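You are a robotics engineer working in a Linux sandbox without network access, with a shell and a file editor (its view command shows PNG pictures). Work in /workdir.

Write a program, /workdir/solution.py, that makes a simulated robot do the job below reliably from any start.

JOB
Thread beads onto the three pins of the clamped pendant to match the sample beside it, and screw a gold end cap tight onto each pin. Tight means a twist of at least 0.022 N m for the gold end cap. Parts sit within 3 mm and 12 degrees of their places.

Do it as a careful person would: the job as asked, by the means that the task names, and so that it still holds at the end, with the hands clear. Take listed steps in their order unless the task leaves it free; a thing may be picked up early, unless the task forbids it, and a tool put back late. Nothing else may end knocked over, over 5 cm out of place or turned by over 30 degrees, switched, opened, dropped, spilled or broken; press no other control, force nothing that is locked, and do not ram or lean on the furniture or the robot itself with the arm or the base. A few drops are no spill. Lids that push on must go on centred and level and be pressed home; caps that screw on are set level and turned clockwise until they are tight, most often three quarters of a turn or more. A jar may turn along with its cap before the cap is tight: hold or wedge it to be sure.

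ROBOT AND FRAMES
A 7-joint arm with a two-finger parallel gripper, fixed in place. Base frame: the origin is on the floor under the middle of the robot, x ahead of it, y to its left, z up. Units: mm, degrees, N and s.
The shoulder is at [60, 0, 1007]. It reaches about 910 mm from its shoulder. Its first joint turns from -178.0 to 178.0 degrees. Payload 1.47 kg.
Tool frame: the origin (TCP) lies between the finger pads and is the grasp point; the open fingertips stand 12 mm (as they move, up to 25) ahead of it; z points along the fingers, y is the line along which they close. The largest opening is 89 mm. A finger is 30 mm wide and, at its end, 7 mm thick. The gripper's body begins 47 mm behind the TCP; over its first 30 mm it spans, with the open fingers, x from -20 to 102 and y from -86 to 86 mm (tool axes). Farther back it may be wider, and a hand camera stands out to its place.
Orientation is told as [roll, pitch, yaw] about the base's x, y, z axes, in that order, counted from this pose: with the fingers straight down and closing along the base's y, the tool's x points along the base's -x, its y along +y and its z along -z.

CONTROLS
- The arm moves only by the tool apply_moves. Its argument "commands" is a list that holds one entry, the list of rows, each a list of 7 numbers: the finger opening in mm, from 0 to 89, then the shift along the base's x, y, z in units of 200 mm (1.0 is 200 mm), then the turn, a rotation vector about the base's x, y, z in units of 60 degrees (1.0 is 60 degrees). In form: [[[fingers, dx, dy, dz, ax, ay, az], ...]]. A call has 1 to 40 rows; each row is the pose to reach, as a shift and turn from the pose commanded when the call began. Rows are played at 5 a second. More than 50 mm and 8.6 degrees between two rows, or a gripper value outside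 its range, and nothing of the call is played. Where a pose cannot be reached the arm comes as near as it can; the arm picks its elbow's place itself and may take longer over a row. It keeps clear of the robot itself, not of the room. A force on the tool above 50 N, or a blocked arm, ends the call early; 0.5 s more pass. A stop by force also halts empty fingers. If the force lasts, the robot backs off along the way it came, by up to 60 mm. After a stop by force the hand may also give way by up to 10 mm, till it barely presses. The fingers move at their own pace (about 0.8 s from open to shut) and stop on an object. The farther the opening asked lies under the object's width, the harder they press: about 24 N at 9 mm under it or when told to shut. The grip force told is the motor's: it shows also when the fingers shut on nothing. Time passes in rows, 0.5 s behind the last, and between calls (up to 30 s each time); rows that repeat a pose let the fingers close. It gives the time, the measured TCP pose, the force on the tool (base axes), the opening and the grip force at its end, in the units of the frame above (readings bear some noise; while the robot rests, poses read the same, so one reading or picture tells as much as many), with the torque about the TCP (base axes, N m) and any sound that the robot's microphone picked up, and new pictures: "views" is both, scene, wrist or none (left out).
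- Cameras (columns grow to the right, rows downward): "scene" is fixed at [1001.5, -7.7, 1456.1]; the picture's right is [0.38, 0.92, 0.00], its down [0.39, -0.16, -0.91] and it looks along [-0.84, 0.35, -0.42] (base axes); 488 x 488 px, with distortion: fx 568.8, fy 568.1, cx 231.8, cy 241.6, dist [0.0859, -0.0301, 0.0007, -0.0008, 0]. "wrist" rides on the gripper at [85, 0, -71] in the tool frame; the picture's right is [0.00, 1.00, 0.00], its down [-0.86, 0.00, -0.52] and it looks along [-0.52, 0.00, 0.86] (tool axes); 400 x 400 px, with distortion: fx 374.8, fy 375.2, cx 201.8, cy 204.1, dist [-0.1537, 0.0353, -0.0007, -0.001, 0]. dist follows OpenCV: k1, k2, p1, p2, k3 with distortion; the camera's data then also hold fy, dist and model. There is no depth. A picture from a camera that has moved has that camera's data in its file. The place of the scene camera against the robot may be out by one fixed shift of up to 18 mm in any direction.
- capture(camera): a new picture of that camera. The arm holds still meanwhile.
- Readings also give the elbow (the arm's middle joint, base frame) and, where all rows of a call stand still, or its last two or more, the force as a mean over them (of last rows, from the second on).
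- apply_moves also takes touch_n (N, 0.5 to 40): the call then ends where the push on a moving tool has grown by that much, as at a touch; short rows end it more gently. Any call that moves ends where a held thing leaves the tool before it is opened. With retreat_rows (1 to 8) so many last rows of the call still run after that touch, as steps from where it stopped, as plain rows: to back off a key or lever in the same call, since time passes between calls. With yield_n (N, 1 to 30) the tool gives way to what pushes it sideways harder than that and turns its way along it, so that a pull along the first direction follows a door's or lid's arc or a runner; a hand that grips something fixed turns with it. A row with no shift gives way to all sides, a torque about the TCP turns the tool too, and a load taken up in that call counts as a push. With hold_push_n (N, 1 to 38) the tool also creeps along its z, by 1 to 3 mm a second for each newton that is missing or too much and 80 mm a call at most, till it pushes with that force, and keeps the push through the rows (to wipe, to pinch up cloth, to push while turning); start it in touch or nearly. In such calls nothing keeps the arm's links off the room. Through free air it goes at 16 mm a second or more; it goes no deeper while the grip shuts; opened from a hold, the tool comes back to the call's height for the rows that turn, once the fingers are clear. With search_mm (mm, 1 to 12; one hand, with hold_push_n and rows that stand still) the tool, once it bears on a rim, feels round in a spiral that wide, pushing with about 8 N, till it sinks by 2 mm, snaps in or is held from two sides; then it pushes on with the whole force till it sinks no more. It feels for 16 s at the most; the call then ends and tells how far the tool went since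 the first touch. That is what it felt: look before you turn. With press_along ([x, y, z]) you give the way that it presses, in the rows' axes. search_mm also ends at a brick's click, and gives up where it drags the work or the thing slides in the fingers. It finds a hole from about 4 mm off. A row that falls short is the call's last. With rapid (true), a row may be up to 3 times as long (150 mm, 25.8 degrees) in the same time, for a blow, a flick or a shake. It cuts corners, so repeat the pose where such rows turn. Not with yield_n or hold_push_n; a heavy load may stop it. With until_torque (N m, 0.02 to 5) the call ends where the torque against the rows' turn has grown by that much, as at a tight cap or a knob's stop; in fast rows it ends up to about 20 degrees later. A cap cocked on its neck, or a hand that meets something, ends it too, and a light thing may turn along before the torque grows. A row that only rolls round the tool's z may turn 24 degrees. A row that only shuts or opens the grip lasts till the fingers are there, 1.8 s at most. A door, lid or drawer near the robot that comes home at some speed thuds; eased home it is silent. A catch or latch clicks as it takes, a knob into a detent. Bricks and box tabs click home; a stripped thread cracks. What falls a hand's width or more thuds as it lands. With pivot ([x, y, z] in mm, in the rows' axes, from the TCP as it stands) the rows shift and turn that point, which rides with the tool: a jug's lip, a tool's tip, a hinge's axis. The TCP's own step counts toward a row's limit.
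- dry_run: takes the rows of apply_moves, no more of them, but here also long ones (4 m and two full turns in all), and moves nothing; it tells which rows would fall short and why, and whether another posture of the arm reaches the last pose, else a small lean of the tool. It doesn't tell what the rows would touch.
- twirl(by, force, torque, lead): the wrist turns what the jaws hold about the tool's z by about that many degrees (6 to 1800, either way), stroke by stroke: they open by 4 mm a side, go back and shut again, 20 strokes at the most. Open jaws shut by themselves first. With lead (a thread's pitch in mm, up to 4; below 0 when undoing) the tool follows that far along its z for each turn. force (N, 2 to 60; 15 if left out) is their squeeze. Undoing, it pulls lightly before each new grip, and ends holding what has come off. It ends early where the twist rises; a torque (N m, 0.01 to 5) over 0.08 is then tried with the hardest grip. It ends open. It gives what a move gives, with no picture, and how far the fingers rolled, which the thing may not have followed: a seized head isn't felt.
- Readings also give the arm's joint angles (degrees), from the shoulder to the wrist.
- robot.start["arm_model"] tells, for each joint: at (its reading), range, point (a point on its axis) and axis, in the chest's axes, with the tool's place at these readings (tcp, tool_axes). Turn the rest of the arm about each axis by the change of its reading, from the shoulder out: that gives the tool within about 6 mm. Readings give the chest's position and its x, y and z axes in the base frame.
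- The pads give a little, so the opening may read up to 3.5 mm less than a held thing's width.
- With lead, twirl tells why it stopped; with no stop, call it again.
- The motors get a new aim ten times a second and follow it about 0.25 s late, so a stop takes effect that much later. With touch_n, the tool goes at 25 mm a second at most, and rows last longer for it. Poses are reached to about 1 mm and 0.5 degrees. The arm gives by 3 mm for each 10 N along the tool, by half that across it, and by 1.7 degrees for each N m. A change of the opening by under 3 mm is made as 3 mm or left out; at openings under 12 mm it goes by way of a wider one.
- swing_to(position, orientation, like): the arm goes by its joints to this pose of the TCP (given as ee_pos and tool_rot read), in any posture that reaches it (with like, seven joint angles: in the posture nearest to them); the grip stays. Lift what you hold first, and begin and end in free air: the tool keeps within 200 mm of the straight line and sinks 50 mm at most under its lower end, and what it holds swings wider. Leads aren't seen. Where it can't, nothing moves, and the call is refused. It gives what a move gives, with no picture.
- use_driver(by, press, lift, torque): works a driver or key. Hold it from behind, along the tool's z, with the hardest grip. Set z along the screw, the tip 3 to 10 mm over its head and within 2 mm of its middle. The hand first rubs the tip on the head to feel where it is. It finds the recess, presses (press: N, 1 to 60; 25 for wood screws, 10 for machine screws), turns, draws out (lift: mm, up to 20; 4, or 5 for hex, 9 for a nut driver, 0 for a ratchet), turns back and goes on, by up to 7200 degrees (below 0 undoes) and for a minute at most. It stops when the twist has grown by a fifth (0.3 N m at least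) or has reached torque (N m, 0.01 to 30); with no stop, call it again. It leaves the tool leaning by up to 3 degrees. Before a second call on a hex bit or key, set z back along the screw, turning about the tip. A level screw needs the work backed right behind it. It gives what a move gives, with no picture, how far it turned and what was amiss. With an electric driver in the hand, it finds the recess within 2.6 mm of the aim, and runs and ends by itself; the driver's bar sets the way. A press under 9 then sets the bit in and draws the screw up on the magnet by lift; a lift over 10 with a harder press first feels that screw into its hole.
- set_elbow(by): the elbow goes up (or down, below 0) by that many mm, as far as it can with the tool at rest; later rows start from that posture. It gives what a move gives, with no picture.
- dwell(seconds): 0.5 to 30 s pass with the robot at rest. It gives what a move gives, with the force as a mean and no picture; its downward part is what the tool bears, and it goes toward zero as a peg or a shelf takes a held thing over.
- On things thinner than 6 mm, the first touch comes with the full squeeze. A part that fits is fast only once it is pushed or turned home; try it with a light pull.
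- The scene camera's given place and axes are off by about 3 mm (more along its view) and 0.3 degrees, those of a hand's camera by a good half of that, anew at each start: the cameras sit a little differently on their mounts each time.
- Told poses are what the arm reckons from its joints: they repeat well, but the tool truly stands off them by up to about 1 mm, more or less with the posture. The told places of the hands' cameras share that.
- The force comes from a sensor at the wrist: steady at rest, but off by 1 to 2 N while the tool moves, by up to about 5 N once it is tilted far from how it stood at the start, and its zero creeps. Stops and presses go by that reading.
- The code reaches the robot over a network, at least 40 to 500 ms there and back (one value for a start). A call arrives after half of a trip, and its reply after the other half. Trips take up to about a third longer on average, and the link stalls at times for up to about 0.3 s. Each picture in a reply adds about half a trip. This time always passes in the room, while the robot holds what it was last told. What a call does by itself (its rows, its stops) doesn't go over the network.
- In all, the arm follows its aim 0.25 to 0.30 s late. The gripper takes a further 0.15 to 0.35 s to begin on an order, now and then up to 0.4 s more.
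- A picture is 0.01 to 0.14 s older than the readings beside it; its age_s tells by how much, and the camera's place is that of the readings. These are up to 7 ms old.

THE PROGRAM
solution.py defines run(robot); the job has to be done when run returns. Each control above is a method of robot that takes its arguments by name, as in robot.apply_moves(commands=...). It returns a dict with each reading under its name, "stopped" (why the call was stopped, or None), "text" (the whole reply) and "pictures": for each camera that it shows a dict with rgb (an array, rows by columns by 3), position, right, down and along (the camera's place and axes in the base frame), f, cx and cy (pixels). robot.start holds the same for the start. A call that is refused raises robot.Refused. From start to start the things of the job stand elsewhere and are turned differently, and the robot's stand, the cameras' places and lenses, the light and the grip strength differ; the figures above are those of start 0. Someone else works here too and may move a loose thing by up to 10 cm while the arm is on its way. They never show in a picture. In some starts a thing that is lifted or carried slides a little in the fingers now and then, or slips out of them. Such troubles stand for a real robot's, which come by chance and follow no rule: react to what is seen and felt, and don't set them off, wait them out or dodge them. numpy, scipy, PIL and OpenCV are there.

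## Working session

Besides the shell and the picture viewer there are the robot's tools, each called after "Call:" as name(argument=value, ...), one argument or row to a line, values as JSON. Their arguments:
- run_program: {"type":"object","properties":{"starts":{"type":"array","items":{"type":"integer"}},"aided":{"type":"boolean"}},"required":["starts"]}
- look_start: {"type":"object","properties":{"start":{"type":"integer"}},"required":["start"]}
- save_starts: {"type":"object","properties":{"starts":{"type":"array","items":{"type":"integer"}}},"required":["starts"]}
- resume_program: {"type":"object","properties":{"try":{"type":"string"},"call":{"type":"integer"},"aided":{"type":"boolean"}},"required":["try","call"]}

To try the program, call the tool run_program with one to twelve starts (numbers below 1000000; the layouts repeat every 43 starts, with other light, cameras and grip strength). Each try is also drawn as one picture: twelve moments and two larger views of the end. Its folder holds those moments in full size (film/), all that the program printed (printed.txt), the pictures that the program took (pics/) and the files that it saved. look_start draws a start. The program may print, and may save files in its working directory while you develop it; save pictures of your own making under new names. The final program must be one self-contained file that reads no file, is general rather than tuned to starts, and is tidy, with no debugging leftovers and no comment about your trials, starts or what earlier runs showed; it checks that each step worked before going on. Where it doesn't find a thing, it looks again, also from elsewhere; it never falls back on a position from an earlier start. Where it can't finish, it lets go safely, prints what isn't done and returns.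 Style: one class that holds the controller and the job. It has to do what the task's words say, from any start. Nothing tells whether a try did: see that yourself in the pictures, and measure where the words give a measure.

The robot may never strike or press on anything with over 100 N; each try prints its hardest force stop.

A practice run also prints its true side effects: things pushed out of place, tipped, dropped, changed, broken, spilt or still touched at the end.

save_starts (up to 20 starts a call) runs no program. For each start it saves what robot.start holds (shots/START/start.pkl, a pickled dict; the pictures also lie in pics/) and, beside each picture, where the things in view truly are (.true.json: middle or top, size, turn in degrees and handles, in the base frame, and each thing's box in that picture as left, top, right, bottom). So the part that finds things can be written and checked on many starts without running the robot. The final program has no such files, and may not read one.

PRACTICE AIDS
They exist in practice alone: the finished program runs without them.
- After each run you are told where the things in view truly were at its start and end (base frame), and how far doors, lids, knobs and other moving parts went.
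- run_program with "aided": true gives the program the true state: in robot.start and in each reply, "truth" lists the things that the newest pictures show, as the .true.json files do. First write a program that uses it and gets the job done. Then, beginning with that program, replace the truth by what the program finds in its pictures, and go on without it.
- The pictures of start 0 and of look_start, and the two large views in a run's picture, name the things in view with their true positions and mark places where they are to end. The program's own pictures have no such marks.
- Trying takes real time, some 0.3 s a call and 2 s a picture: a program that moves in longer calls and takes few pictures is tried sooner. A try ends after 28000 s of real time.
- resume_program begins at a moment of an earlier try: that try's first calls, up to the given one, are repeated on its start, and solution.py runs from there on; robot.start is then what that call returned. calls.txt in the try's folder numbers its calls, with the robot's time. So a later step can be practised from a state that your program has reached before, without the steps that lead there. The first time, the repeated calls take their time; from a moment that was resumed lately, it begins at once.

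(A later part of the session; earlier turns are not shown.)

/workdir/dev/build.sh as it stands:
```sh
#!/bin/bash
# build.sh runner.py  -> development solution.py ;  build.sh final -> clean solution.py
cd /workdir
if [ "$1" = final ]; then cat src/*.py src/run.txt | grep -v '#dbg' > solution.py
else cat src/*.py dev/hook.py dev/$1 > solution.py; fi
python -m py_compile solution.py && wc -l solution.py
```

```bash
cd /workdir; cat src/6_pick* src/7_job* src/run.txt; cat dev/r2.py dev/hook.py
```

```text
    # ------------------------------------------------------------------ picking up and setting down

    def clutter(self, views, points):
        """How surely something other than bench or board is at each point, from 0 to 1."""
        maps = [self.sample(view, ndimage.maximum_filter(1 - self.feature(view, "plain"), 3), points)
                for view in views]
        return np.min([np.where(seen, values, 1.0) for values, seen in maps], 0)

    def relief(self, points):
        """The height above the bench of the board or the clamp's foot at or close by each point."""
        heights = FOOT * (np.linalg.norm((points - self.clamp.place)[..., :2], axis=-1) < FOOT_RADIUS + 2)
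        for board in self.boards:
            inside = np.abs((points - board.place) @ self.plan_axes(board.turn).T).max(-1)
            heights = np.maximum(heights, BOARD * (inside < BOARD_HALF_WIDTH + 3))
        return heights

    def other_pieces(self, piece):
        """Points on the tops of the other pieces."""
        rim = 8 * self.unit(np.arange(0.0, 360.0, 60.0))
        tops = [np.append(s.place[:2], self.bench + 14) + rim for s in self.spots if s is not piece.spot]
        return np.reshape(tops, (-1, 3))

    def fingertips(self, poses, openings):
        """For each pose, points of the patches that the fingertips sweep as they shut."""
        x, y = (v.ravel() for v in np.meshgrid(np.linspace(-15, 15, 9), [-1, -0.8, -0.55, -0.3, 0.3, 0.55, 0.8, 1]))
        tips = np.stack(np.broadcast_arrays(x, y * (openings[:, None] / 2 + 7.5), FINGERTIP), -1)
        return poses[:, None, :3] + tips @ self.axes(poses).transpose(0, 2, 1)

    def grip_options(self, piece):
        """Hand poses round a piece, as deep as the ground allows, with their openings and
        the angles by which the fingers stand askew to its flat sides."""
        bearing, spin, sides = piece.guess[3], piece.guess[5], SHAPES[piece.shape][0]
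        if piece.stance == "standing":
            bearing, turns = bearing + spin + 90, np.arange(0.0, 360.0, 15.0)
        else:
            turns, sides = np.arange(0.0, 360.0, 90.0), 0
        turn, lean, ahead = (v.ravel() for v in np.meshgrid(
            turns, np.arange(-30.0, 41.0, 5.0), np.arange(-12.0, 12.1, 1.5)))
        heading = bearing + turn
        poses = np.column_stack([piece.guess[:3] + ahead[:, None] * self.unit(heading), heading, lean])
        tools = self.axes(poses)
        openings = 2 * self.extent(piece.shape, piece.guess[None], tools[..., 1])[0] + 9
        poses[:, :3] -= FINGERTIP * tools[..., 2]
        poses[:, 2] += piece.ground + 1 + (lean == 0) - self.fingertips(poses, openings)[..., 2].min(1)
        for _ in range(2):
            tips = self.fingertips(poses, openings)
            sunk = np.maximum(self.bench + self.relief(tips) + 0.8 - tips[..., 2], 0).max(1)
            poses[:, :3] += tools[..., 2] * (sunk / tools[:, 2, 2])[:, None]
        return self.unwound(poses), openings, np.abs(self.wrap(turn * sides)) / max(sides, 1)

    def place_cost(self, piece, poses, openings):
        """What speaks against each grip in its surroundings: reach, clutter and earlier failures."""
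        reach = np.minimum(self.reach_left(poses), self.reach_left(self.shifted(25 * UP, poses)))
        tips = self.fingertips(poses, openings)
        middles = tips.mean(1)
        tips[..., 2] = piece.ground
        unknown = (np.linalg.norm(tips - piece.guess[:3], axis=2) > 15) & (self.relief(tips) < FOOT)
        under_tips = np.sort(self.clutter(piece.views, tips) * unknown, 1)[:, -4:].mean(1)
        cameras = poses[:, :3] + self.axes(poses) @ (CAMERA_PLACE + 12 * np.array([1, 0, 1]))
        around = cameras[:, None] * [1, 1, 0] + self.bench * UP + 20 * self.unit(np.arange(0, 360, 45))
        under_camera = self.clutter(self.overview, around).max(1)
        cost = (30 * np.maximum(5 - reach, 0) + 250 * under_tips
                + 5 * under_camera * np.maximum(self.bench + 60 - cameras[:, 2], 0))
        for middle, heading in self.failed_grips:
            cost += 300 * np.exp(-(np.linalg.norm(middles - middle, axis=1) / 8) ** 2
                                 - (self.wrap(poses[:, 3] - heading, 180) / 25) ** 2)
        self.under = under_tips  #dbg
        return cost + np.abs(poses[:, 3] - self.pose[3]) / 30

    def plan_grip(self, piece):
        """The best grip: one from which the piece can be threaded, else one to stand it up or shift it."""
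        middle, axis = (v[0] for v in self.stances(piece.guess[None])[:2])
        standing, cap = piece.stance == "standing", piece.shape == "cap"
        poses, openings, askew = self.grip_options(piece)
        tools, lean = self.axes(poses), poses[:, 4]
        local, bore = np.einsum("nij,ni->nj", tools, middle - poses[:, :3]), axis @ tools
        off_middle = np.abs(local[:, 0])
        direct = standing & (lean == 0) & (off_middle < (3.1 if cap else 6.1)) & (askew < 1)
        cost = np.where(direct, 2 * off_middle, 100 + np.abs(lean) / 2 + off_middle + 3 * askew)

        # Leaning the hand stands the piece up, unless it would tip back or fall too far.
        upright = self.wrap(np.degrees(np.arctan2(bore[:, 0], -bore[:, 2])) - 15, 360 if cap else 180) + 15
        set_lean = np.clip(upright, -25, 50)
        set_poses = poses * [0, 0, 0, 1, 0] + np.outer(set_lean, [0, 0, 0, 0, 1])
        fall = (np.sum(self.axes(set_poses)[:, 2] * local, 1) - self.lowest(set_poses)
                - (middle[2] - piece.ground if standing else 8.5))
        awkward = 8 * np.maximum(np.abs(upright - set_lean) - 20, 0) + 25 * np.maximum(fall, 0)
        shift_only = ~np.bool_(standing) & ((np.abs(bore[:, 1]) > 0.2) | (awkward > 220))
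        set_lean = np.where(shift_only, np.maximum(lean, -25), set_lean)
        cost += np.where(shift_only, 220, awkward)

        # Flat sides can be held by their upper half, round ones only past their middle.
        deepest = FINGERTIP + np.where((askew < 20) & (SHAPES[piece.shape][0] > 0), 0.5, -2.0)
        cost += 60 * np.maximum(local[:, 2] - deepest, 0) + 40 * np.maximum(off_middle - 11, 0)
        cost += self.place_cost(piece, poses, openings)

        others = self.other_pieces(piece)
        near = self.fixtures[np.linalg.norm(self.fixtures[:, :2] - middle[:2], axis=1) < 220]
        best, least = None, 1500.0
        for k in np.argsort(cost):
            if cost[k] > least:
                break
            room = self.clearance(self.withdrawn(poses[k], np.arange(0, 130, 12)), openings[k], near).min()
            total = (cost[k] + 20 * max(8 - room, 0)
                     + 25 * max(6 - self.clearance(poses[[k]], openings[k], others)[0], 0))
            if room > 0 and total < least:
                best, least = k, total
                best_room = room  #dbg
        if best is None:
            raise RuntimeError(f"the {piece.spot.colour} {piece.shape} piece cannot be gripped")
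        print("grip", poses[best], local[best], direct[best], round(upright[best]), "shift" * int(shift_only[best]), round(least), "room", round(best_room, 1), round(self.under[best], 2))  #dbg
        self.least = least  #dbg
        for entry in self.withdrawn(poses[best], np.arange(HOVER, 130, 15)):
            above = entry + np.outer(np.arange(0, TALLEST, 12), [0, 0, 1, 0, 0])
            if not lean[best] or self.clearance(above, openings[best], near).min() > 8:
                break
        return SimpleNamespace(piece=piece, pose=poses[best], entry=entry, opening=openings[best],
                               local=local[best], direct=direct[best], set_lean=set_lean[best],
                               deepest=max(deepest[best], local[best, 2]))

    def holds(self):
        return self.opening < 10 < self.width

    def pick_up(self, grip):
        """Takes the piece if it still lies as it was seen; tells whether it is in the hand."""
        if self.travel(grip.entry, grip.opening):
            if self.move(self.withdrawn(grip.pose, HOVER), stride=25, rest=1, views="wrist"):
                if not self.lies_still(grip.piece, self.picture()):
                    self.move(grip.entry, stride=25)
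                    return False
                self.close_on(grip)
            self.move(grip.entry, stride=25)
        if self.grip is None:
            self.failed_grips.append((self.withdrawn(grip.pose, -FINGERTIP)[:3], grip.pose[3]))
        return self.grip is not None

    def lies_still(self, piece, view):
        guess, mark = self.refit(piece, view, piece.guess, np.array([3, 3, 0, 0, 0, 0]))
        print("hover", guess[:2] - piece.guess[:2], round(mark, 2))  #dbg
        return mark > 0.3 and np.linalg.norm(guess[:2] - piece.guess[:2]) < 2.8

    def close_on(self, grip):
        """Lowers the open fingers round the piece and shuts them; opens again if it is not caught."""
        piece, along = grip.piece, self.axes(grip.pose)[:, 2]
        if self.lower(((grip.pose[:3] - self.pose[:3]) @ along - 6, 4), (6, 2), touch=4, along=along):
            print("touched", (grip.pose[:3] - self.pose[:3]) @ along)  #dbg
            if (piece.guess[:3] - self.pose[:3]) @ along > grip.deepest + 1:
                return
            self.move(self.shifted(1.3 * UP))
        self.set_fingers(0)
        grip.local = (piece.guess[:3] - self.pose[:3]) @ self.axes(self.pose) * [1, 0, 1]
        grip.width = self.width  #dbg
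        print("gripped", grip.local, self.width)  #dbg
        if self.holds():
            self.forget(piece.spot)
            self.grip = grip
        else:
            self.set_fingers(grip.opening)

    def free_place(self, grip):
        """The hand's pose over a flat, empty and handy place near by, to set the held piece down."""
        grid = self.level_grid(self.clamp.place, 340, 5, self.bench + 2)
        rough = (ndimage.maximum_filter(self.clutter(self.overview, grid), 13)
                 + ndimage.morphological_gradient(self.relief(grid), 13) / BOARD)
        places, rough = grid[::3, ::3].reshape(-1, 3), rough[::3, ::3].ravel()
        near = np.vstack([self.fixtures, self.other_pieces(grip.piece)])
        room = np.linalg.norm(places[:, None, :2] - near[:, :2], axis=2).min(1)
        clamp = np.linalg.norm(places - self.clamp.place, axis=1)
        radius = np.linalg.norm(places[:, :2] - self.shoulder[:2], axis=1)
        cost = (500 * rough + 10 * np.maximum(45 - room, 0) + 5 * np.maximum(125 - clamp, 0)
                + 5 * np.maximum(np.abs(radius - 460) - 120, 0)
                + np.linalg.norm(places[:, :2] - self.pose[:2], axis=1) / 4)
        for place in places[np.argsort(cost)[:200]]:
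            poses = self.unwound([
                self.holding_pose(place + 7 * UP, grip.local, self.azimuth(place) + turn, grip.set_lean)
                for turn in (0, 30, -30, 60, -60, 90, -90)])
            fine = ((self.clearance(poses, 30, self.fixtures) > 15) & (self.reach_left(poses) > 20)
                    & (self.clearance(poses, 30, near) > 3))
            if fine.any():
                return poses[fine][np.abs(poses[fine, 3] - self.pose[3]).argmin()]
        raise RuntimeError("there is no free place on the bench")

    def put_back(self):
        """Stands the held piece on a free place, as nearly upright as the hand can, and lets go."""
        grip = self.grip
        if self.holds():
            pose = self.free_place(grip)
            self.travel(self.shifted(18 * UP, pose))
        if self.holds():
            self.lower((self.pose[2] - pose[2] - 8, 4), (18, 1.6))
            place = self.pose[:3] + self.axes(self.pose) @ grip.local
            print("set down", place, self.lowest(self.pose) - self.bench)  #dbg
            self.spots.append(SimpleNamespace(place=place, colour=grip.piece.spot.colour, strength=1.0,
                                              shape=grip.piece.shape))
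        else: print("lost", self.pose)  #dbg
        self.release(grip.opening, 25)

    def release(self, opening, height):
        self.set_fingers(opening)
        self.grip = None
        self.rise(height)

    # ------------------------------------------------------------------ threading and capping

    def sits_true(self, grip, view):
        """Whether the held piece shows where it was gripped; a small shift is allowed for."""
        tool = self.axes(view.pose)
        middle = view.pose[:3] + tool @ grip.local
        sight = (middle - view.place) / np.linalg.norm(middle - view.place)
        across = np.cross(tool[:, 1], sight)
        steps = np.arange(-24.0, 24.0, 0.1)
        points = middle + steps[:, None] * across + np.linspace(-1.5, 1.5, 5)[:, None, None] * tool[:, 1]
        strip = np.log(self.sample(view, view.rgb, points)[0] + 12)
        edge = np.linalg.norm(ndimage.gaussian_filter1d(strip, 3, 1, order=1), axis=2).mean(0)
        rough = np.tanh(edge / 0.015)
        edge = np.tanh(edge / 0.03) * (0.5 + 0.5 * edge / ndimage.maximum_filter1d(edge + 1e-6, 15))
        stance = np.array([[*middle, view.pose[3], 0, 90]])
        ends = self.extent(grip.piece.shape, stance, np.outer([1, -1], across) - 0.07 * sight)[0] * [1, -1]
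        shifts = np.arange(-10.0, 10.0, 0.1)
        marks = -0.03 * np.abs(shifts)
        for end in ends:
            beyond = shifts[:, None] + end + np.sign(end) * np.arange(1.5, 4.0, 0.5)
            marks += np.interp(shifts + end, steps, edge) - np.interp(beyond, steps, rough).mean(1)
        slight = np.where(np.abs(shifts) <= 3.0, marks, -9.0)
        print("in hand", grip.piece.shape, round(shifts[marks.argmax()], 1), round(marks.max(), 2), round(shifts[slight.argmax()], 1), round(slight.max(), 2), round(self.width - grip.width, 1))  #dbg
        if slight.max() > 0.5:
            grip.local = grip.local + shifts[slight.argmax()] * np.array([0.5, 0.0, 0.2])
        return marks.max() < slight.max() + 0.3

    def bring(self, colour, shape, pin, heading):
        """Fetches a piece of this kind and takes it upright to just over the pin."""
        place = pin.tip + (SHAPES[shape][1][-1][1] + 5) * UP
        for _ in range(14):
            grip = self.plan_grip(self.find_piece(colour, shape))
            if not self.pick_up(grip):
                continue
            if grip.direct:
                view = self.look(self.holding_pose(place + 12 * UP - 48 * self.unit(self.outward),
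                                                   grip.local, heading))
                if self.holds() and self.sits_true(grip, view):
                    over = self.holding_pose(place, grip.local, heading)
                    if self.move(self.shifted(12 * UP, over), over, stride=25, rest=1) or not self.holds():
                        return
            self.put_back()
        raise RuntimeError(f"the {colour} {shape} piece could not be brought to its pin")

    def underside(self):
        """The height of the held piece's lower end."""
        return self.pose[2] - self.grip.local[2] - SHAPES[self.grip.piece.shape][1][-1][1]

    def feel_for_pin(self):
        self.send([self.pose] * 3, hold_push_n=4, search_mm=3)

    def leave_pin(self, pin, opening):
        self.release(opening, pin.tip[2] + 15 - self.lowest(self.pose))

    def feel_stack(self, pin):
        """The height at which two fingertips astride the pin meet what is on it."""
        self.travel(self.holding_pose(pin.tip + 18 * UP, [0, 0, FINGERTIP], self.outward + pin.side), 8)
        self.lower((self.lowest(self.pose) - pin.top, 2.5))
        top = self.lowest(self.pose)
        print("stack", round(top - pin.top, 1), round(top - pin.tip[2], 1))  #dbg
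        self.leave_pin(pin, self.opening)
        return top

    def slide_on(self, pin):
        """Lowers the held bead over the pin, feeling for the bore where it catches."""
        for _ in range(3):
            entry = max(self.underside() - pin.tip[2] + 7, 0)
            self.lower((entry, 2), (self.underside() - pin.top - entry - 5, 4.5), (9, 2), touch=5)
            print("down to", round(self.underside() - pin.tip[2], 1), round(self.underside() - pin.top, 1), self.width)  #dbg
            if not self.holds() or self.underside() < pin.top + 4:
                return
            self.feel_for_pin()
            print("searched", round(self.underside() - pin.tip[2], 1), self.pose[:2] + (self.axes(self.pose) @ self.grip.local)[:2] - pin.tip[:2])  #dbg
            if not self.holds():
                return

    def thread_bead(self, bead, pin):
        """Threads one bead, and makes sure by touch that it rests on what was there before."""
        length = 2 * SHAPES[bead.shape][1][-1][1] + 0.2
        # Only at the tall middle pin is there room for the hand to stand askew to the row.
        room = 45 if pin is self.pins[1] else 5
        heading = self.outward + pin.side + np.clip(bead.spin, -room, room)
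        for _ in range(5):
            self.bring(bead.colour, bead.shape, pin, heading)
            if self.holds():
                self.slide_on(pin)
            if self.holds() and self.underside() > pin.tip[2] - 9:
                self.rise(pin.tip[2] + 15 - self.lowest(self.pose))
                if self.holds():
                    self.put_back()
                    continue
            seated = self.holds() and abs(self.underside() - pin.top) < 3
            self.leave_pin(pin, max(self.width + 7, 20))
            if seated or self.feel_stack(pin) > pin.top + length / 2:
                pin.top += length
                pin.beads += 1
                return
        raise RuntimeError(f"the {bead.colour} {bead.shape} bead would not go onto its pin")

    def turn(self, angle, step, local=(0.0, 0.0, 0.0), sink=0.0, **options):
        """Rolls the hand about the upright through a point in tool axes; tells how far clockwise."""
        start = planned = self.pose * [1, 1, 1, 1, 0]
        centre = start[:3] + self.axes(start) @ local
        parts = np.linspace(0, 1, int(abs(angle) / step) + 2)[1:]
        for chunk in np.array_split(parts, int(abs(angle) / 150) + 1):
            poses = [self.holding_pose(centre - sink * part * UP, local, start[3] + part * angle)
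                     for part in chunk]
            self.aim_at(planned)
            planned = poses[-1]
            if self.send(poses, **options)["stopped"]:
                break
        return start[3] - self.pose[3]

    def start_cap(self, pin):
        """Sets the held cap on the pin and gives it a first turn; tells whether it stays at a pull."""
        self.lower((self.underside() - pin.tip[2] + 7, 1.3), touch=4)
        print("cap down to", round(self.underside() - pin.tip[2], 1))  #dbg
        if self.holds() and self.underside() > pin.tip[2] - 2:
            self.feel_for_pin()
            print("searched", round(self.underside() - pin.tip[2], 1), self.pose[:2] + (self.axes(self.pose) @ self.grip.local)[:2] - pin.tip[:2])  #dbg
        if not self.holds() or self.underside() > pin.tip[2] + 2:
            return False
        self.turn(self.azimuth(self.pose) - STROKE - self.pose[3], 8, self.grip.local * [1, 0, 0],
                  sink=1.0, until_torque=2 * CAP_TORQUE)
        seated = self.pose[2]
        self.lower((9, 1.3), along=UP)
        print("caught", self.pose[2] - seated, self.reply["stopped"])  #dbg
        return self.holds() and self.pose[2] < seated + 2.5

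    def place_cap(self, pin):
        """Gets a cap onto the pin, ready to be screwed down."""
        for _ in range(4):
            self.bring("gold", "cap", pin, self.outward + 90)
            if self.holds() and self.start_cap(pin):
                self.grip = None
                return
            if self.holds():
                self.rise(pin.tip[2] + 15 - self.lowest(self.pose))
            if self.holds():
                self.put_back()
                continue
            self.leave_pin(pin, CAP_OPEN)
            if self.feel_stack(pin) > pin.tip[2] + 3:
                self.set_fingers(CAP_OPEN)
                self.lower((self.lowest(self.pose) - pin.tip[2] + 2.5, 3))
                return
        raise RuntimeError("an end cap would not catch on its pin")

    def regrip_cap(self, pin, heading, squeeze):
        """Opens the fingers a little, turns back to this heading and takes the cap again."""
        place = pin.tip + (FINGERTIP - 2.5) * UP
        self.set_fingers(CAP_OPEN, 0)
        if np.linalg.norm(self.pose[:3] - place) > 1.0:
            self.send([[*place, self.pose[3], 0]] * 2)
        self.turn(heading - self.pose[3], 23)
        self.set_fingers(squeeze, 0)

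    def tighten_cap(self, pin):
        """Screws the cap down in strokes, until three further grips all meet the same firm stop."""
        azimuth, stops, turned = self.azimuth(pin.tip), 0, 0.0
        for _ in range(30):
            squeeze = CAP_SQUEEZE if turned < 1400 else 0
            if stops:
                self.regrip_cap(pin, self.pose[3] + (45 if self.pose[3] < azimuth else -45), squeeze)
                turned += self.turn(-24, 4, until_torque=CAP_TORQUE)
            else:
                self.regrip_cap(pin, azimuth + STROKE, squeeze)
                turned += self.turn(-2 * STROKE, 20, until_torque=CAP_TORQUE)
            stops = stops + 1 if self.reply["stopped"] else 0
            print("stroke", stops, round(turned), self.pose, self.reply["wrist_torque"], self.reply["gripper_force"], self.width)  #dbg
            pin.capped = stops > 3 and self.holds()
            if pin.capped or not self.holds():
                break
        self.leave_pin(pin, CAP_OPEN)
        if not pin.capped:
            raise RuntimeError("an end cap did not come tight")

    # ------------------------------------------------------------------ the job

    def work(self):
        self.find_clamp()
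        self.measure_pins()
        self.find_sample()
        self.read_sample()
        # The outer pins come first, while there is most room beside the tall middle one.
        order = [self.pins[k] for k in (0, 2, 1)]
        for pin in order:
            for bead in pin.wanted:
                self.thread_bead(bead, pin)
        for pin in order:
            self.place_cap(pin)
            self.tighten_cap(pin)

    def let_go(self):
        """Leaves what is held on its pin, or else on the bench, and lifts the hand clear."""
        if any(np.linalg.norm(self.pose[:2] - pin.tip[:2]) < 10
               and self.lowest(self.pose) < pin.tip[2] for pin in self.pins):
            self.release(CAP_OPEN + 4, 60)
        elif self.grip is not None:
            self.put_back()
        self.move(self.raised(self.pose, self.bench + TALLEST + 60))

    def run(self):
        """Does the job; where that fails, lets go safely and tells what is left."""
        try:
            self.work()
            print("Done: all beads are threaded and the three end caps are tight.")
        except (RuntimeError, self.robot.Refused) as trouble:
            print(f"Not finished: {trouble}.")
            for number, pin in enumerate(self.pins, 1):
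                print(f"Pin {number}: {pin.beads} beads on, cap {'' if pin.capped else 'not '}tight.")
        try:
            self.let_go()
        except (RuntimeError, self.robot.Refused) as trouble:
            print(f"The hand could not be cleared: {trouble}.")


def run(robot):
    PendantJob(robot).run()


def run(robot):
    import builtins
    j = PendantJob(Tap(robot))
    j.robot.job = j
    try: j.run()
    except KeyboardInterrupt: builtins.print('WATCHDOG')
    finally: builtins.print([l.strip() for l in open('calls.log') if l.startswith(('# Done', '# Not', '# Pin'))], j.reply['clock'])


class Tap:
    """Development wrapper: keeps every picture and a short line for every call."""
    def __init__(s, robot):
        import pickle
        s.r, s.start, s.Refused, s.pics, s.tag, s.n = robot, robot.start, robot.Refused, [], '', 0
        s.truth, s.most, s.longest, s.t0 = None, 800, 1700, robot.start['clock']
        s.f = open('calls.log', 'w', buffering=1)
        s.pk = open('views.pkl', 'wb')
        np.set_printoptions(suppress=True, linewidth=200, precision=2)
        global print
        print = s.say
    def say(s, *a, end='\n'):
        s.f.write('# ' + ' '.join(str(x) for x in a) + end)
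    def keep(s, picture, pose, opening):
        import pickle, sys
        fr = sys._getframe(3); names = []
        if fr.f_code.co_name == 'look': fr = fr.f_back
        while fr and fr.f_code.co_name != 'run':
            names.append(fr.f_code.co_name); fr = fr.f_back
        pickle.dump(dict(picture=picture, pose=np.array(pose), opening=opening, tag=names, call=s.n, truth=s.truth, state=dict(bias=s.job.bias.copy(), mount=s.job.mount.copy(), cast=s.job.cast, bench=s.job.bench)), s.pk); s.pk.flush()
        s.pics.append(0); s.say('view', len(s.pics) - 1, names[:2])
    def __getattr__(s, name):
        def call(**kw):
            if s.n > s.most or s.job.reply['clock'] - s.t0 > s.longest: raise KeyboardInterrupt('watchdog')
            d = getattr(s.r, name)(**kw); s.n += 1
            o = {k: v for k, v in kw.items() if k not in ('commands', 'views')}
            if 'ee_pos' in d:
                extra = ' '.join(l for l in d['text'].split('\n') if ':' not in l or l.split(':')[0] not in ('clock','ee_pos','tool_rot','contact_force','wrist_torque','gripper_width','gripper_force','joint angles','elbow','chest position','chest axes'))
                if 'joints allow' in extra: extra = extra[:extra.index('joints allow')] + extra[extra.index('joints allow'):].partition(']')[2]
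                s.f.write(f"{s.n} {name[:5]} {len(kw['commands'][0]) if 'commands' in kw else ''} {o or ''} t={d['clock']} p={d['ee_pos']} r={d['tool_rot']} F={d['contact_force']} T={d['wrist_torque']} w={d['gripper_width']}/{d['gripper_force']} j={[round(x) for x in d['joint angles']]} e={round(d['elbow'][2])} {(d['stopped'] or '')[:90]} {extra.replace(d['stopped'] or '~', '')[:200]}\n")
                s.truth = d.get('truth') or s.truth
                for t in (d.get('truth') or []) if d.get('pictures') else []:
                    if 'centre' in t and t['name'].endswith(('bead', 'cap')):
                        R = (Rotation.from_euler('xyz', d['tool_rot'], degrees=True) * Rotation.from_quat([0, 1, 0, 0])).as_matrix()
                        l = (np.array(t['centre']) - d['ee_pos']) @ R
                        if np.linalg.norm(l[:2]) < 16: s.f.write(f"#T {t['name']} {t['centre']} local {l.round(1)} yaw {t['yaw']} tilt {t['tilt']}\n")
            else:
                s.f.write(f"{s.n} {name} {d.get('text','')[:300] if name!='capture' else ''}\n")
            return d
        return call
```

```bash
cd /workdir; dev/build.sh r2.py; cat dev/S.sh dev/L.sh
```

```text
1518 solution.py
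#!/bin/bash
grep '^# ' /workdir/runs/$1/calls.log | grep -v '^# view\|tints\|tips\|entry\|^# pins\|^# bias' | cut -c1-150
#!/bin/bash
# L.sh run pattern n : log from the last/first match of the pattern on
f=/workdir/runs/$1/calls.log
n=$(grep -n "$2" $f | head -1 | cut -d: -f1)
tail -n +$n $f | grep -v '^# view' | sed 's/mean force.*//; s/; the commanded.*//; s/ T=\[[^]]*\]//' | cut -c1-${4:-200} | head -$3
```

Call:
run_program(
  starts=[2,21,31,33,39,11,25,17],
  aided=true,
)

```text
start 2: the program ran to its end; ended at 826 s after 385 calls; force stops 0; side effects: none; picture: runs/024_start2/film.png
truly, at the start (base frame, mm): pink barrel bead middle [333.0, 415.0, 947.0], turned -179.0 degrees; teal cube bead middle [89.0, 361.0, 951.0], turned 126.0 degrees; white round bead middle [369.0, 350.0, 947.0], turned -92.0 degrees; silver ribbed bead middle [-14.0, 509.0, 944.0], turned -78.0 degrees; purple hexagonal bead middle [476.0, 225.0, 946.0], turned -105.0 degrees; pink round bead middle [207.0, 391.0, 947.0], turned -134.0 degrees; blue barrel bead middle [296.0, 138.0, 947.0], turned 108.0 degrees; white cube bead middle [56.0, 516.0, 946.0], turned -34.0 degrees; pink barrel bead middle [232.0, 450.0, 947.0], turned 180.0 degrees; teal cube bead middle [208.0, 247.0, 946.0], turned -155.0 degrees; white round bead middle [10.0, 551.0, 947.0], turned -78.0 degrees; gold end cap middle [107.0, 420.0, 952.0], turned 63.0 degrees; gold end cap middle [504.0, 259.0, 947.0], turned -4.0 degrees; gold end cap middle [344.0, 218.0, 952.0], turned 28.0 degrees; teal barrel bead middle [130.0, 355.0, 952.0], turned -20.0 degrees; flocked bead board middle [124.0, 425.0, 942.0], turned -40.0 degrees
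truly, at the end (base frame, mm): pink barrel bead middle [260.0, 324.0, 1017.0], turned -160.0 degrees; teal cube bead middle [211.0, 372.0, 1031.0], turned 89.0 degrees; white round bead middle [259.0, 325.0, 1045.0], turned -92.0 degrees; silver ribbed bead middle [235.0, 348.0, 1014.0], turned -77.0 degrees; purple hexagonal bead middle [234.0, 348.0, 1025.0], turned -121.0 degrees; pink round bead middle [235.0, 349.0, 1038.0], turned -135.0 degrees; blue barrel bead middle [235.0, 348.0, 1052.0], turned 155.0 degrees; white cube bead middle [235.0, 348.0, 1066.0], turned -1.0 degrees; pink barrel bead middle [211.0, 372.0, 1017.0], turned -90.0 degrees; teal cube bead middle [259.0, 324.0, 1031.0], turned -3.0 degrees; white round bead middle [211.0, 373.0, 1045.0], turned 13.0 degrees; gold end cap middle [259.0, 324.0, 1059.0], turned 67.0 degrees; gold end cap middle [235.0, 348.0, 1081.0], turned 87.0 degrees; gold end cap middle [211.0, 372.0, 1059.0], turned 89.0 degrees; teal barrel bead middle [130.0, 355.0, 952.0], turned -20.0 degrees; purple round bead middle [341.0, 306.0, 952.0], turned -25.0 degrees
truly, parts that move: bench scale tare button slides from 0 (shut) to 2 (open) mm: -0 at the start, -0 to -0 on the way, -0 at the end
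['# Done: all beads are threaded and the three end caps are tight.'] 825.9

start 21: the program ran to its end; ended at 944 s after 434 calls; force stops 0; side effects: none; picture: runs/024_start21/film.png
truly, at the start (base frame, mm): pink barrel bead middle [357.0, 425.0, 952.0], turned -35.0 degrees; teal cube bead middle [129.0, 564.0, 951.0], turned -31.0 degrees; white round bead middle [400.0, 518.0, 947.0], turned 161.0 degrees; silver ribbed bead middle [128.0, 637.0, 949.0], turned 105.0 degrees; purple hexagonal bead middle [519.0, 327.0, 946.0], turned 76.0 degrees; pink round bead middle [361.0, 556.0, 947.0], turned 93.0 degrees; blue barrel bead middle [345.0, 356.0, 952.0], turned -35.0 degrees; white cube bead middle [303.0, 552.0, 946.0], turned -128.0 degrees; pink barrel bead middle [273.0, 529.0, 947.0], turned -60.0 degrees; teal cube bead middle [279.0, 421.0, 947.0], turned -159.0 degrees; white round bead middle [220.0, 710.0, 947.0], turned 4.0 degrees; gold end cap middle [168.0, 595.0, 952.0], turned -51.0 degrees; gold end cap middle [493.0, 377.0, 946.0], turned -45.0 degrees; gold end cap middle [391.0, 409.0, 952.0], turned -69.0 degrees; teal barrel bead middle [161.0, 525.0, 952.0], turned -31.0 degrees; flocked bead board middle [168.0, 595.0, 942.0], turned -51.0 degrees
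truly, at the end (base frame, mm): pink barrel bead middle [329.0, 466.0, 1017.0], turned -48.0 degrees; teal cube bead middle [281.0, 513.0, 1031.0], turned -47.0 degrees; white round bead middle [329.0, 466.0, 1045.0], turned 176.0 degrees; silver ribbed bead middle [305.0, 489.0, 1014.0], turned 107.0 degrees; purple hexagonal bead middle [305.0, 490.0, 1025.0], turned -179.0 degrees; pink round bead middle [306.0, 490.0, 1038.0], turned 138.0 degrees; blue barrel bead middle [305.0, 490.0, 1052.0], turned -35.0 degrees; white cube bead middle [305.0, 489.0, 1066.0], turned -90.0 degrees; pink barrel bead middle [282.0, 513.0, 1017.0], turned -32.0 degrees; teal cube bead middle [329.0, 465.0, 1031.0], turned 91.0 degrees; white round bead middle [281.0, 514.0, 1045.0], turned -95.0 degrees; gold end cap middle [305.0, 489.0, 1081.0], turned -19.0 degrees; gold end cap middle [281.0, 513.0, 1059.0], turned 31.0 degrees; gold end cap middle [329.0, 465.0, 1059.0], turned 54.0 degrees; purple round bead middle [398.0, 454.0, 952.0], turned -35.0 degrees; flocked bead board middle [386.0, 385.0, 942.0], turned -55.0 degrees
truly, parts that move: bench scale tare button slides from 0 (shut) to 2 (open) mm: -0 at the start, -0 to -0 on the way, -0 at the end
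['# Done: all beads are threaded and the three end caps are tight.'] 943.5

start 31: the program ran to its end; ended at 787 s after 361 calls; force stops 0; side effects: none; picture: runs/024_start31/film.png
truly, at the start (base frame, mm): pink barrel bead middle [413.0, 94.0, 947.0], turned -106.0 degrees; teal cube bead middle [370.0, 140.0, 946.0], turned 60.0 degrees; white round bead middle [566.0, -104.0, 947.0], turned 99.0 degrees; silver ribbed bead middle [381.0, 365.0, 944.0], turned 143.0 degrees; purple hexagonal bead middle [449.0, -148.0, 951.0], turned -73.0 degrees; pink round bead middle [561.0, 200.0, 947.0], turned 115.0 degrees; blue barrel bead middle [361.0, -84.0, 946.0], turned 89.0 degrees; white cube bead middle [572.0, 249.0, 946.0], turned 53.0 degrees; pink barrel bead middle [428.0, 214.0, 952.0], turned -90.0 degrees; teal cube bead middle [388.0, -49.0, 951.0], turned 19.0 degrees; white round bead middle [589.0, 327.0, 947.0], turned -93.0 degrees; gold end cap middle [448.0, 241.0, 952.0], turned -87.0 degrees; gold end cap middle [553.0, -161.0, 947.0], turned -102.0 degrees; gold end cap middle [420.0, -72.0, 952.0], turned 158.0 degrees; teal barrel bead middle [401.0, 188.0, 952.0], turned -67.0 degrees; flocked bead board middle [448.0, 241.0, 942.0], turned -87.0 degrees
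truly, at the end (base frame, mm): pink barrel bead middle [463.0, 47.0, 1017.0], turned 9.0 degrees; teal cube bead middle [462.0, 114.0, 1031.0], turned 43.0 degrees; white round bead middle [463.0, 46.0, 1045.0], turned 99.0 degrees; silver ribbed bead middle [463.0, 81.0, 1014.0], turned 142.0 degrees; purple hexagonal bead middle [462.0, 81.0, 1025.0], turned 135.0 degrees; pink round bead middle [463.0, 81.0, 1038.0], turned 111.0 degrees; blue barrel bead middle [462.0, 80.0, 1052.0], turned -95.0 degrees; white cube bead middle [462.0, 80.0, 1066.0], turned 46.0 degrees; pink barrel bead middle [462.0, 115.0, 1017.0], turned 45.0 degrees; teal cube bead middle [462.0, 46.0, 1031.0], turned 44.0 degrees; white round bead middle [463.0, 114.0, 1045.0], turned -69.0 degrees; gold end cap middle [462.0, 114.0, 1059.0], turned 4.0 degrees; gold end cap middle [462.0, 80.0, 1081.0], turned -40.0 degrees; gold end cap middle [462.0, 46.0, 1059.0], turned -74.0 degrees; teal barrel bead middle [401.0, 188.0, 952.0], turned -67.0 degrees; purple round bead middle [504.0, -51.0, 952.0], turned -73.0 degrees
truly, parts that move: bench scale tare button slides from 0 (shut) to 2 (open) mm: -0 at the start, -0 to -0 on the way, -0 at the end
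['# Done: all beads are threaded and the three end caps are tight.'] 786.5

start 33: the program ran to its end; ended at 816 s after 257 calls; force stops 0; side effects: none; picture: runs/024_start33/film.png
truly, at the start (base frame, mm): pink barrel bead middle [417.0, 358.0, 952.0], turned 37.0 degrees; teal cube bead middle [180.0, 506.0, 951.0], turned -134.0 degrees; white round bead middle [518.0, 388.0, 952.0], turned 92.0 degrees; silver ribbed bead middle [64.0, 619.0, 944.0], turned 79.0 degrees; purple hexagonal bead middle [503.0, 318.0, 951.0], turned -15.0 degrees; pink round bead middle [354.0, 565.0, 947.0], turned 124.0 degrees; blue barrel bead middle [438.0, 284.0, 952.0], turned 157.0 degrees; white cube bead middle [295.0, 573.0, 947.0], turned 107.0 degrees; pink barrel bead middle [253.0, 510.0, 952.0], turned 153.0 degrees; teal cube bead middle [301.0, 366.0, 946.0], turned -118.0 degrees; white round bead middle [161.0, 613.0, 947.0], turned 85.0 degrees; gold end cap middle [172.0, 548.0, 952.0], turned -178.0 degrees; gold end cap middle [532.0, 436.0, 947.0], turned 137.0 degrees; gold end cap middle [473.0, 352.0, 952.0], turned 5.0 degrees; teal barrel bead middle [225.0, 447.0, 952.0], turned -20.0 degrees; flocked bead board middle [218.0, 518.0, 942.0], turned -40.0 degrees
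truly, at the end (base frame, mm): pink barrel bead middle [365.0, 430.0, 1017.0], turned -172.0 degrees; teal cube bead middle [317.0, 478.0, 1031.0], turned -179.0 degrees; white round bead middle [364.0, 430.0, 1045.0], turned 32.0 degrees; silver ribbed bead middle [64.0, 619.0, 944.0], turned 79.0 degrees; purple hexagonal bead middle [503.0, 318.0, 951.0], turned -15.0 degrees; pink round bead middle [354.0, 565.0, 947.0], turned 124.0 degrees; blue barrel bead middle [438.0, 284.0, 952.0], turned 157.0 degrees; white cube bead middle [295.0, 573.0, 947.0], turned 107.0 degrees; pink barrel bead middle [317.0, 478.0, 1017.0], turned -19.0 degrees; teal cube bead middle [365.0, 430.0, 1031.0], turned -93.0 degrees; white round bead middle [161.0, 613.0, 947.0], turned 85.0 degrees; gold end cap middle [172.0, 548.0, 952.0], turned -178.0 degrees; gold end cap middle [532.0, 436.0, 947.0], turned 137.0 degrees; gold end cap middle [473.0, 352.0, 952.0], turned 5.0 degrees; flocked bead board middle [218.0, 518.0, 942.0], turned -40.0 degrees; teal barrel bead middle [225.0, 447.0, 952.0], turned -20.0 degrees
truly, parts that move: bench scale tare button slides from 0 (shut) to 2 (open) mm: -0 at the start, -0 to -0 on the way, -0 at the end
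['# Not finished: no pale round piece was found.', '# Pin 1: 3 beads on, cap not tight.', '# Pin 2: 0 beads on, cap not tight.', '# Pin 3: 2 beads on, cap not tight.'] 815.8

start 39: the program ran to its end; ended at 942 s after 394 calls; force stops 0; side effects: none; picture: runs/024_start39/film.png
truly, at the start (base frame, mm): teal cube bead middle [-6.0, 501.0, 946.0], turned 125.0 degrees; white round bead middle [315.0, 481.0, 947.0], turned -66.0 degrees; silver ribbed bead middle [41.0, 626.0, 949.0], turned -153.0 degrees; purple hexagonal bead middle [344.0, 316.0, 951.0], turned 41.0 degrees; pink round bead middle [202.0, 630.0, 947.0], turned -27.0 degrees; blue barrel bead middle [257.0, 331.0, 952.0], turned 54.0 degrees; white cube bead middle [125.0, 653.0, 951.0], turned 6.0 degrees; pink barrel bead middle [86.0, 425.0, 947.0], turned 112.0 degrees; teal cube bead middle [181.0, 329.0, 947.0], turned 134.0 degrees; white round bead middle [91.0, 715.0, 947.0], turned -76.0 degrees; gold end cap middle [99.0, 593.0, 952.0], turned -34.0 degrees; gold end cap middle [447.0, 372.0, 947.0], turned -73.0 degrees; gold end cap middle [294.0, 341.0, 952.0], turned -45.0 degrees; pink cube bead middle [294.0, 270.0, 951.0], turned -25.0 degrees; sample pendant stand middle [467.0, 253.0, 1014.0], turned -14.0 degrees; flocked bead board middle [294.0, 341.0, 942.0], turned -45.0 degrees
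truly, at the end (base frame, mm): pink barrel bead middle [223.0, 430.0, 1017.0], turned -159.0 degrees; teal cube bead middle [176.0, 478.0, 1031.0], turned -177.0 degrees; white round bead middle [224.0, 431.0, 1045.0], turned -125.0 degrees; silver ribbed bead middle [200.0, 455.0, 1014.0], turned -4.0 degrees; purple hexagonal bead middle [200.0, 455.0, 1025.0], turned 122.0 degrees; pink round bead middle [199.0, 454.0, 1038.0], turned 57.0 degrees; blue barrel bead middle [199.0, 455.0, 1052.0], turned 55.0 degrees; white cube bead middle [199.0, 455.0, 1066.0], turned 91.0 degrees; pink barrel bead middle [176.0, 479.0, 1017.0], turned -173.0 degrees; teal cube bead middle [224.0, 430.0, 1031.0], turned -86.0 degrees; white round bead middle [175.0, 479.0, 1045.0], turned 5.0 degrees; gold end cap middle [175.0, 478.0, 1059.0], turned 26.0 degrees; gold end cap middle [199.0, 454.0, 1081.0], turned -12.0 degrees; gold end cap middle [223.0, 430.0, 1059.0], turned -55.0 degrees; purple round bead middle [294.0, 411.0, 952.0], turned -25.0 degrees; teal barrel bead middle [113.0, 524.0, 952.0], turned -14.0 degrees
truly, parts that move: bench scale tare button slides from 0 (shut) to 2 (open) mm: -0 at the start, -0 to -0 on the way, -0 at the end
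['# Done: all beads are threaded and the three end caps are tight.'] 941.5

start 11: the program ran to its end; ended at 845 s after 383 calls; force stops 0; side effects: none; picture: runs/024_start11/film.png
truly, at the start (base frame, mm): pink barrel bead middle [169.0, 297.0, 947.0], turned 97.0 degrees; teal cube bead middle [29.0, 415.0, 951.0], turned 100.0 degrees; white round bead middle [475.0, 295.0, 947.0], turned 175.0 degrees; silver ribbed bead middle [126.0, 576.0, 944.0], turned -119.0 degrees; purple hexagonal bead middle [397.0, 195.0, 951.0], turned -18.0 degrees; pink round bead middle [286.0, 418.0, 947.0], turned 179.0 degrees; blue barrel bead middle [245.0, 215.0, 947.0], turned 37.0 degrees; white cube bead middle [117.0, 478.0, 951.0], turned -54.0 degrees; pink barrel bead middle [180.0, 347.0, 946.0], turned -124.0 degrees; teal cube bead middle [219.0, 282.0, 946.0], turned 64.0 degrees; white round bead middle [-31.0, 487.0, 947.0], turned 111.0 degrees; gold end cap middle [129.0, 418.0, 952.0], turned -41.0 degrees; gold end cap middle [428.0, 234.0, 952.0], turned -38.0 degrees; gold end cap middle [358.0, 226.0, 952.0], turned -38.0 degrees; teal barrel bead middle [133.0, 347.0, 952.0], turned -21.0 degrees; flocked bead board middle [129.0, 418.0, 942.0], turned -41.0 degrees
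truly, at the end (base frame, mm): pink barrel bead middle [258.0, 325.0, 1017.0], turned -38.0 degrees; teal cube bead middle [211.0, 373.0, 1031.0], turned 2.0 degrees; white round bead middle [211.0, 372.0, 1045.0], turned -96.0 degrees; silver ribbed bead middle [235.0, 348.0, 1014.0], turned -116.0 degrees; purple hexagonal bead middle [234.0, 349.0, 1025.0], turned 121.0 degrees; pink round bead middle [235.0, 349.0, 1038.0], turned -153.0 degrees; blue barrel bead middle [234.0, 349.0, 1052.0], turned -8.0 degrees; white cube bead middle [234.0, 349.0, 1066.0], turned -88.0 degrees; pink barrel bead middle [210.0, 373.0, 1017.0], turned 122.0 degrees; teal cube bead middle [259.0, 324.0, 1031.0], turned -89.0 degrees; white round bead middle [259.0, 325.0, 1045.0], turned 111.0 degrees; gold end cap middle [259.0, 324.0, 1059.0], turned -41.0 degrees; gold end cap middle [235.0, 348.0, 1081.0], turned 24.0 degrees; gold end cap middle [211.0, 372.0, 1059.0], turned 83.0 degrees; teal barrel bead middle [133.0, 348.0, 952.0], turned -21.0 degrees; purple round bead middle [349.0, 296.0, 952.0], turned -18.0 degrees
truly, parts that move: bench scale tare button slides from 0 (shut) to 2 (open) mm: -0 at the start, -0 to -0 on the way, -0 at the end
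['# Done: all beads are threaded and the three end caps are tight.'] 845.1

start 25: the program ran to its end; ended at 807 s after 310 calls; force stops 1, the hardest at 50 N; side effects: none; picture: runs/024_start25/film.png
truly, at the start (base frame, mm): pink barrel bead middle [386.0, 201.0, 952.0], turned -46.0 degrees; teal cube bead middle [124.0, 302.0, 947.0], turned 154.0 degrees; white round bead middle [459.0, 263.0, 947.0], turned -110.0 degrees; silver ribbed bead middle [129.0, 416.0, 949.0], turned -22.0 degrees; purple hexagonal bead middle [529.0, 165.0, 949.0], turned 94.0 degrees; pink round bead middle [358.0, 353.0, 947.0], turned -130.0 degrees; blue barrel bead middle [284.0, 180.0, 947.0], turned 132.0 degrees; white cube bead middle [303.0, 403.0, 946.0], turned -56.0 degrees; pink barrel bead middle [239.0, 222.0, 947.0], turned -107.0 degrees; teal cube bead middle [408.0, 147.0, 951.0], turned 156.0 degrees; white round bead middle [231.0, 485.0, 947.0], turned -9.0 degrees; gold end cap middle [180.0, 390.0, 952.0], turned -39.0 degrees; gold end cap middle [620.0, 151.0, 947.0], turned 27.0 degrees; gold end cap middle [442.0, 172.0, 952.0], turned -26.0 degrees; pink cube bead middle [465.0, 105.0, 951.0], turned -6.0 degrees; flocked bead board middle [442.0, 172.0, 942.0], turned -26.0 degrees
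truly, at the end (base frame, mm): pink barrel bead middle [329.0, 253.0, 1017.0], turned -46.0 degrees; teal cube bead middle [282.0, 301.0, 1031.0], turned -90.0 degrees; white round bead middle [329.0, 253.0, 1045.0], turned -35.0 degrees; silver ribbed bead middle [269.0, 245.0, 947.0], turned 75.0 degrees; purple hexagonal bead middle [529.0, 165.0, 949.0], turned 94.0 degrees; pink round bead middle [358.0, 353.0, 947.0], turned -130.0 degrees; blue barrel bead middle [284.0, 180.0, 947.0], turned 132.0 degrees; white cube bead middle [303.0, 403.0, 946.0], turned -56.0 degrees; pink barrel bead middle [281.0, 302.0, 1017.0], turned 115.0 degrees; teal cube bead middle [330.0, 253.0, 1031.0], turned 90.0 degrees; white round bead middle [281.0, 302.0, 1045.0], turned -9.0 degrees; gold end cap middle [180.0, 390.0, 952.0], turned -39.0 degrees; gold end cap middle [620.0, 151.0, 947.0], turned 27.0 degrees; gold end cap middle [442.0, 172.0, 952.0], turned -26.0 degrees; teal barrel bead middle [169.0, 312.0, 952.0], turned -22.0 degrees; flocked bead board middle [166.0, 382.0, 942.0], turned -42.0 degrees
truly, parts that move: bench scale tare button slides from 0 (shut) to 2 (open) mm: -0 at the start, -0 to -0 on the way, -0 at the end
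['# Not finished: the pale ribbed piece could not be brought to its pin.', '# Pin 1: 3 beads on, cap not tight.', '# Pin 2: 0 beads on, cap not tight.', '# Pin 3: 3 beads on, cap not tight.'] 807.2

start 17: the program ran to its end; ended at 896 s after 408 calls; force stops 0; side effects: none; picture: runs/024_start17/film.png
truly, at the start (base frame, mm): pink barrel bead middle [554.0, 133.0, 947.0], turned -107.0 degrees; teal cube bead middle [447.0, 215.0, 946.0], turned 156.0 degrees; white round bead middle [600.0, -5.0, 947.0], turned 0.0 degrees; silver ribbed bead middle [626.0, 431.0, 944.0], turned 134.0 degrees; purple hexagonal bead middle [513.0, -58.0, 949.0], turned -148.0 degrees; pink round bead middle [557.0, 285.0, 952.0], turned -70.0 degrees; blue barrel bead middle [401.0, 30.0, 947.0], turned -72.0 degrees; white cube bead middle [620.0, 272.0, 946.0], turned -135.0 degrees; pink barrel bead middle [507.0, 285.0, 952.0], turned -70.0 degrees; teal cube bead middle [443.0, 78.0, 951.0], turned -74.0 degrees; white round bead middle [515.0, 479.0, 947.0], turned 116.0 degrees; gold end cap middle [507.0, 335.0, 952.0], turned -90.0 degrees; gold end cap middle [624.0, 90.0, 947.0], turned -176.0 degrees; gold end cap middle [457.0, 19.0, 952.0], turned 108.0 degrees; teal barrel bead middle [457.0, 285.0, 952.0], turned -70.0 degrees
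truly, at the end (base frame, mm): pink barrel bead middle [512.0, 146.0, 1017.0], turned -158.0 degrees; teal cube bead middle [512.0, 146.0, 1031.0], turned 134.0 degrees; white round bead middle [513.0, 214.0, 1045.0], turned 0.0 degrees; silver ribbed bead middle [512.0, 180.0, 1014.0], turned 173.0 degrees; purple hexagonal bead middle [513.0, 179.0, 1025.0], turned -106.0 degrees; pink round bead middle [513.0, 180.0, 1038.0], turned -56.0 degrees; blue barrel bead middle [513.0, 180.0, 1052.0], turned 21.0 degrees; white cube bead middle [513.0, 180.0, 1066.0], turned -136.0 degrees; pink barrel bead middle [513.0, 214.0, 1017.0], turned 140.0 degrees; teal cube bead middle [512.0, 214.0, 1031.0], turned -135.0 degrees; white round bead middle [512.0, 147.0, 1045.0], turned 130.0 degrees; gold end cap middle [512.0, 180.0, 1081.0], turned 1.0 degrees; gold end cap middle [512.0, 146.0, 1059.0], turned -113.0 degrees; gold end cap middle [512.0, 214.0, 1059.0], turned 171.0 degrees; purple round bead middle [543.0, 71.0, 952.0], turned -74.0 degrees; teal barrel bead middle [457.0, 285.0, 952.0], turned -70.0 degrees
truly, parts that move: bench scale tare button slides from 0 (shut) to 2 (open) mm: -0 at the start, -0 to -0 on the way, -0 at the end
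['# Done: all beads are threaded and the three end caps are tight.'] 895.4
```

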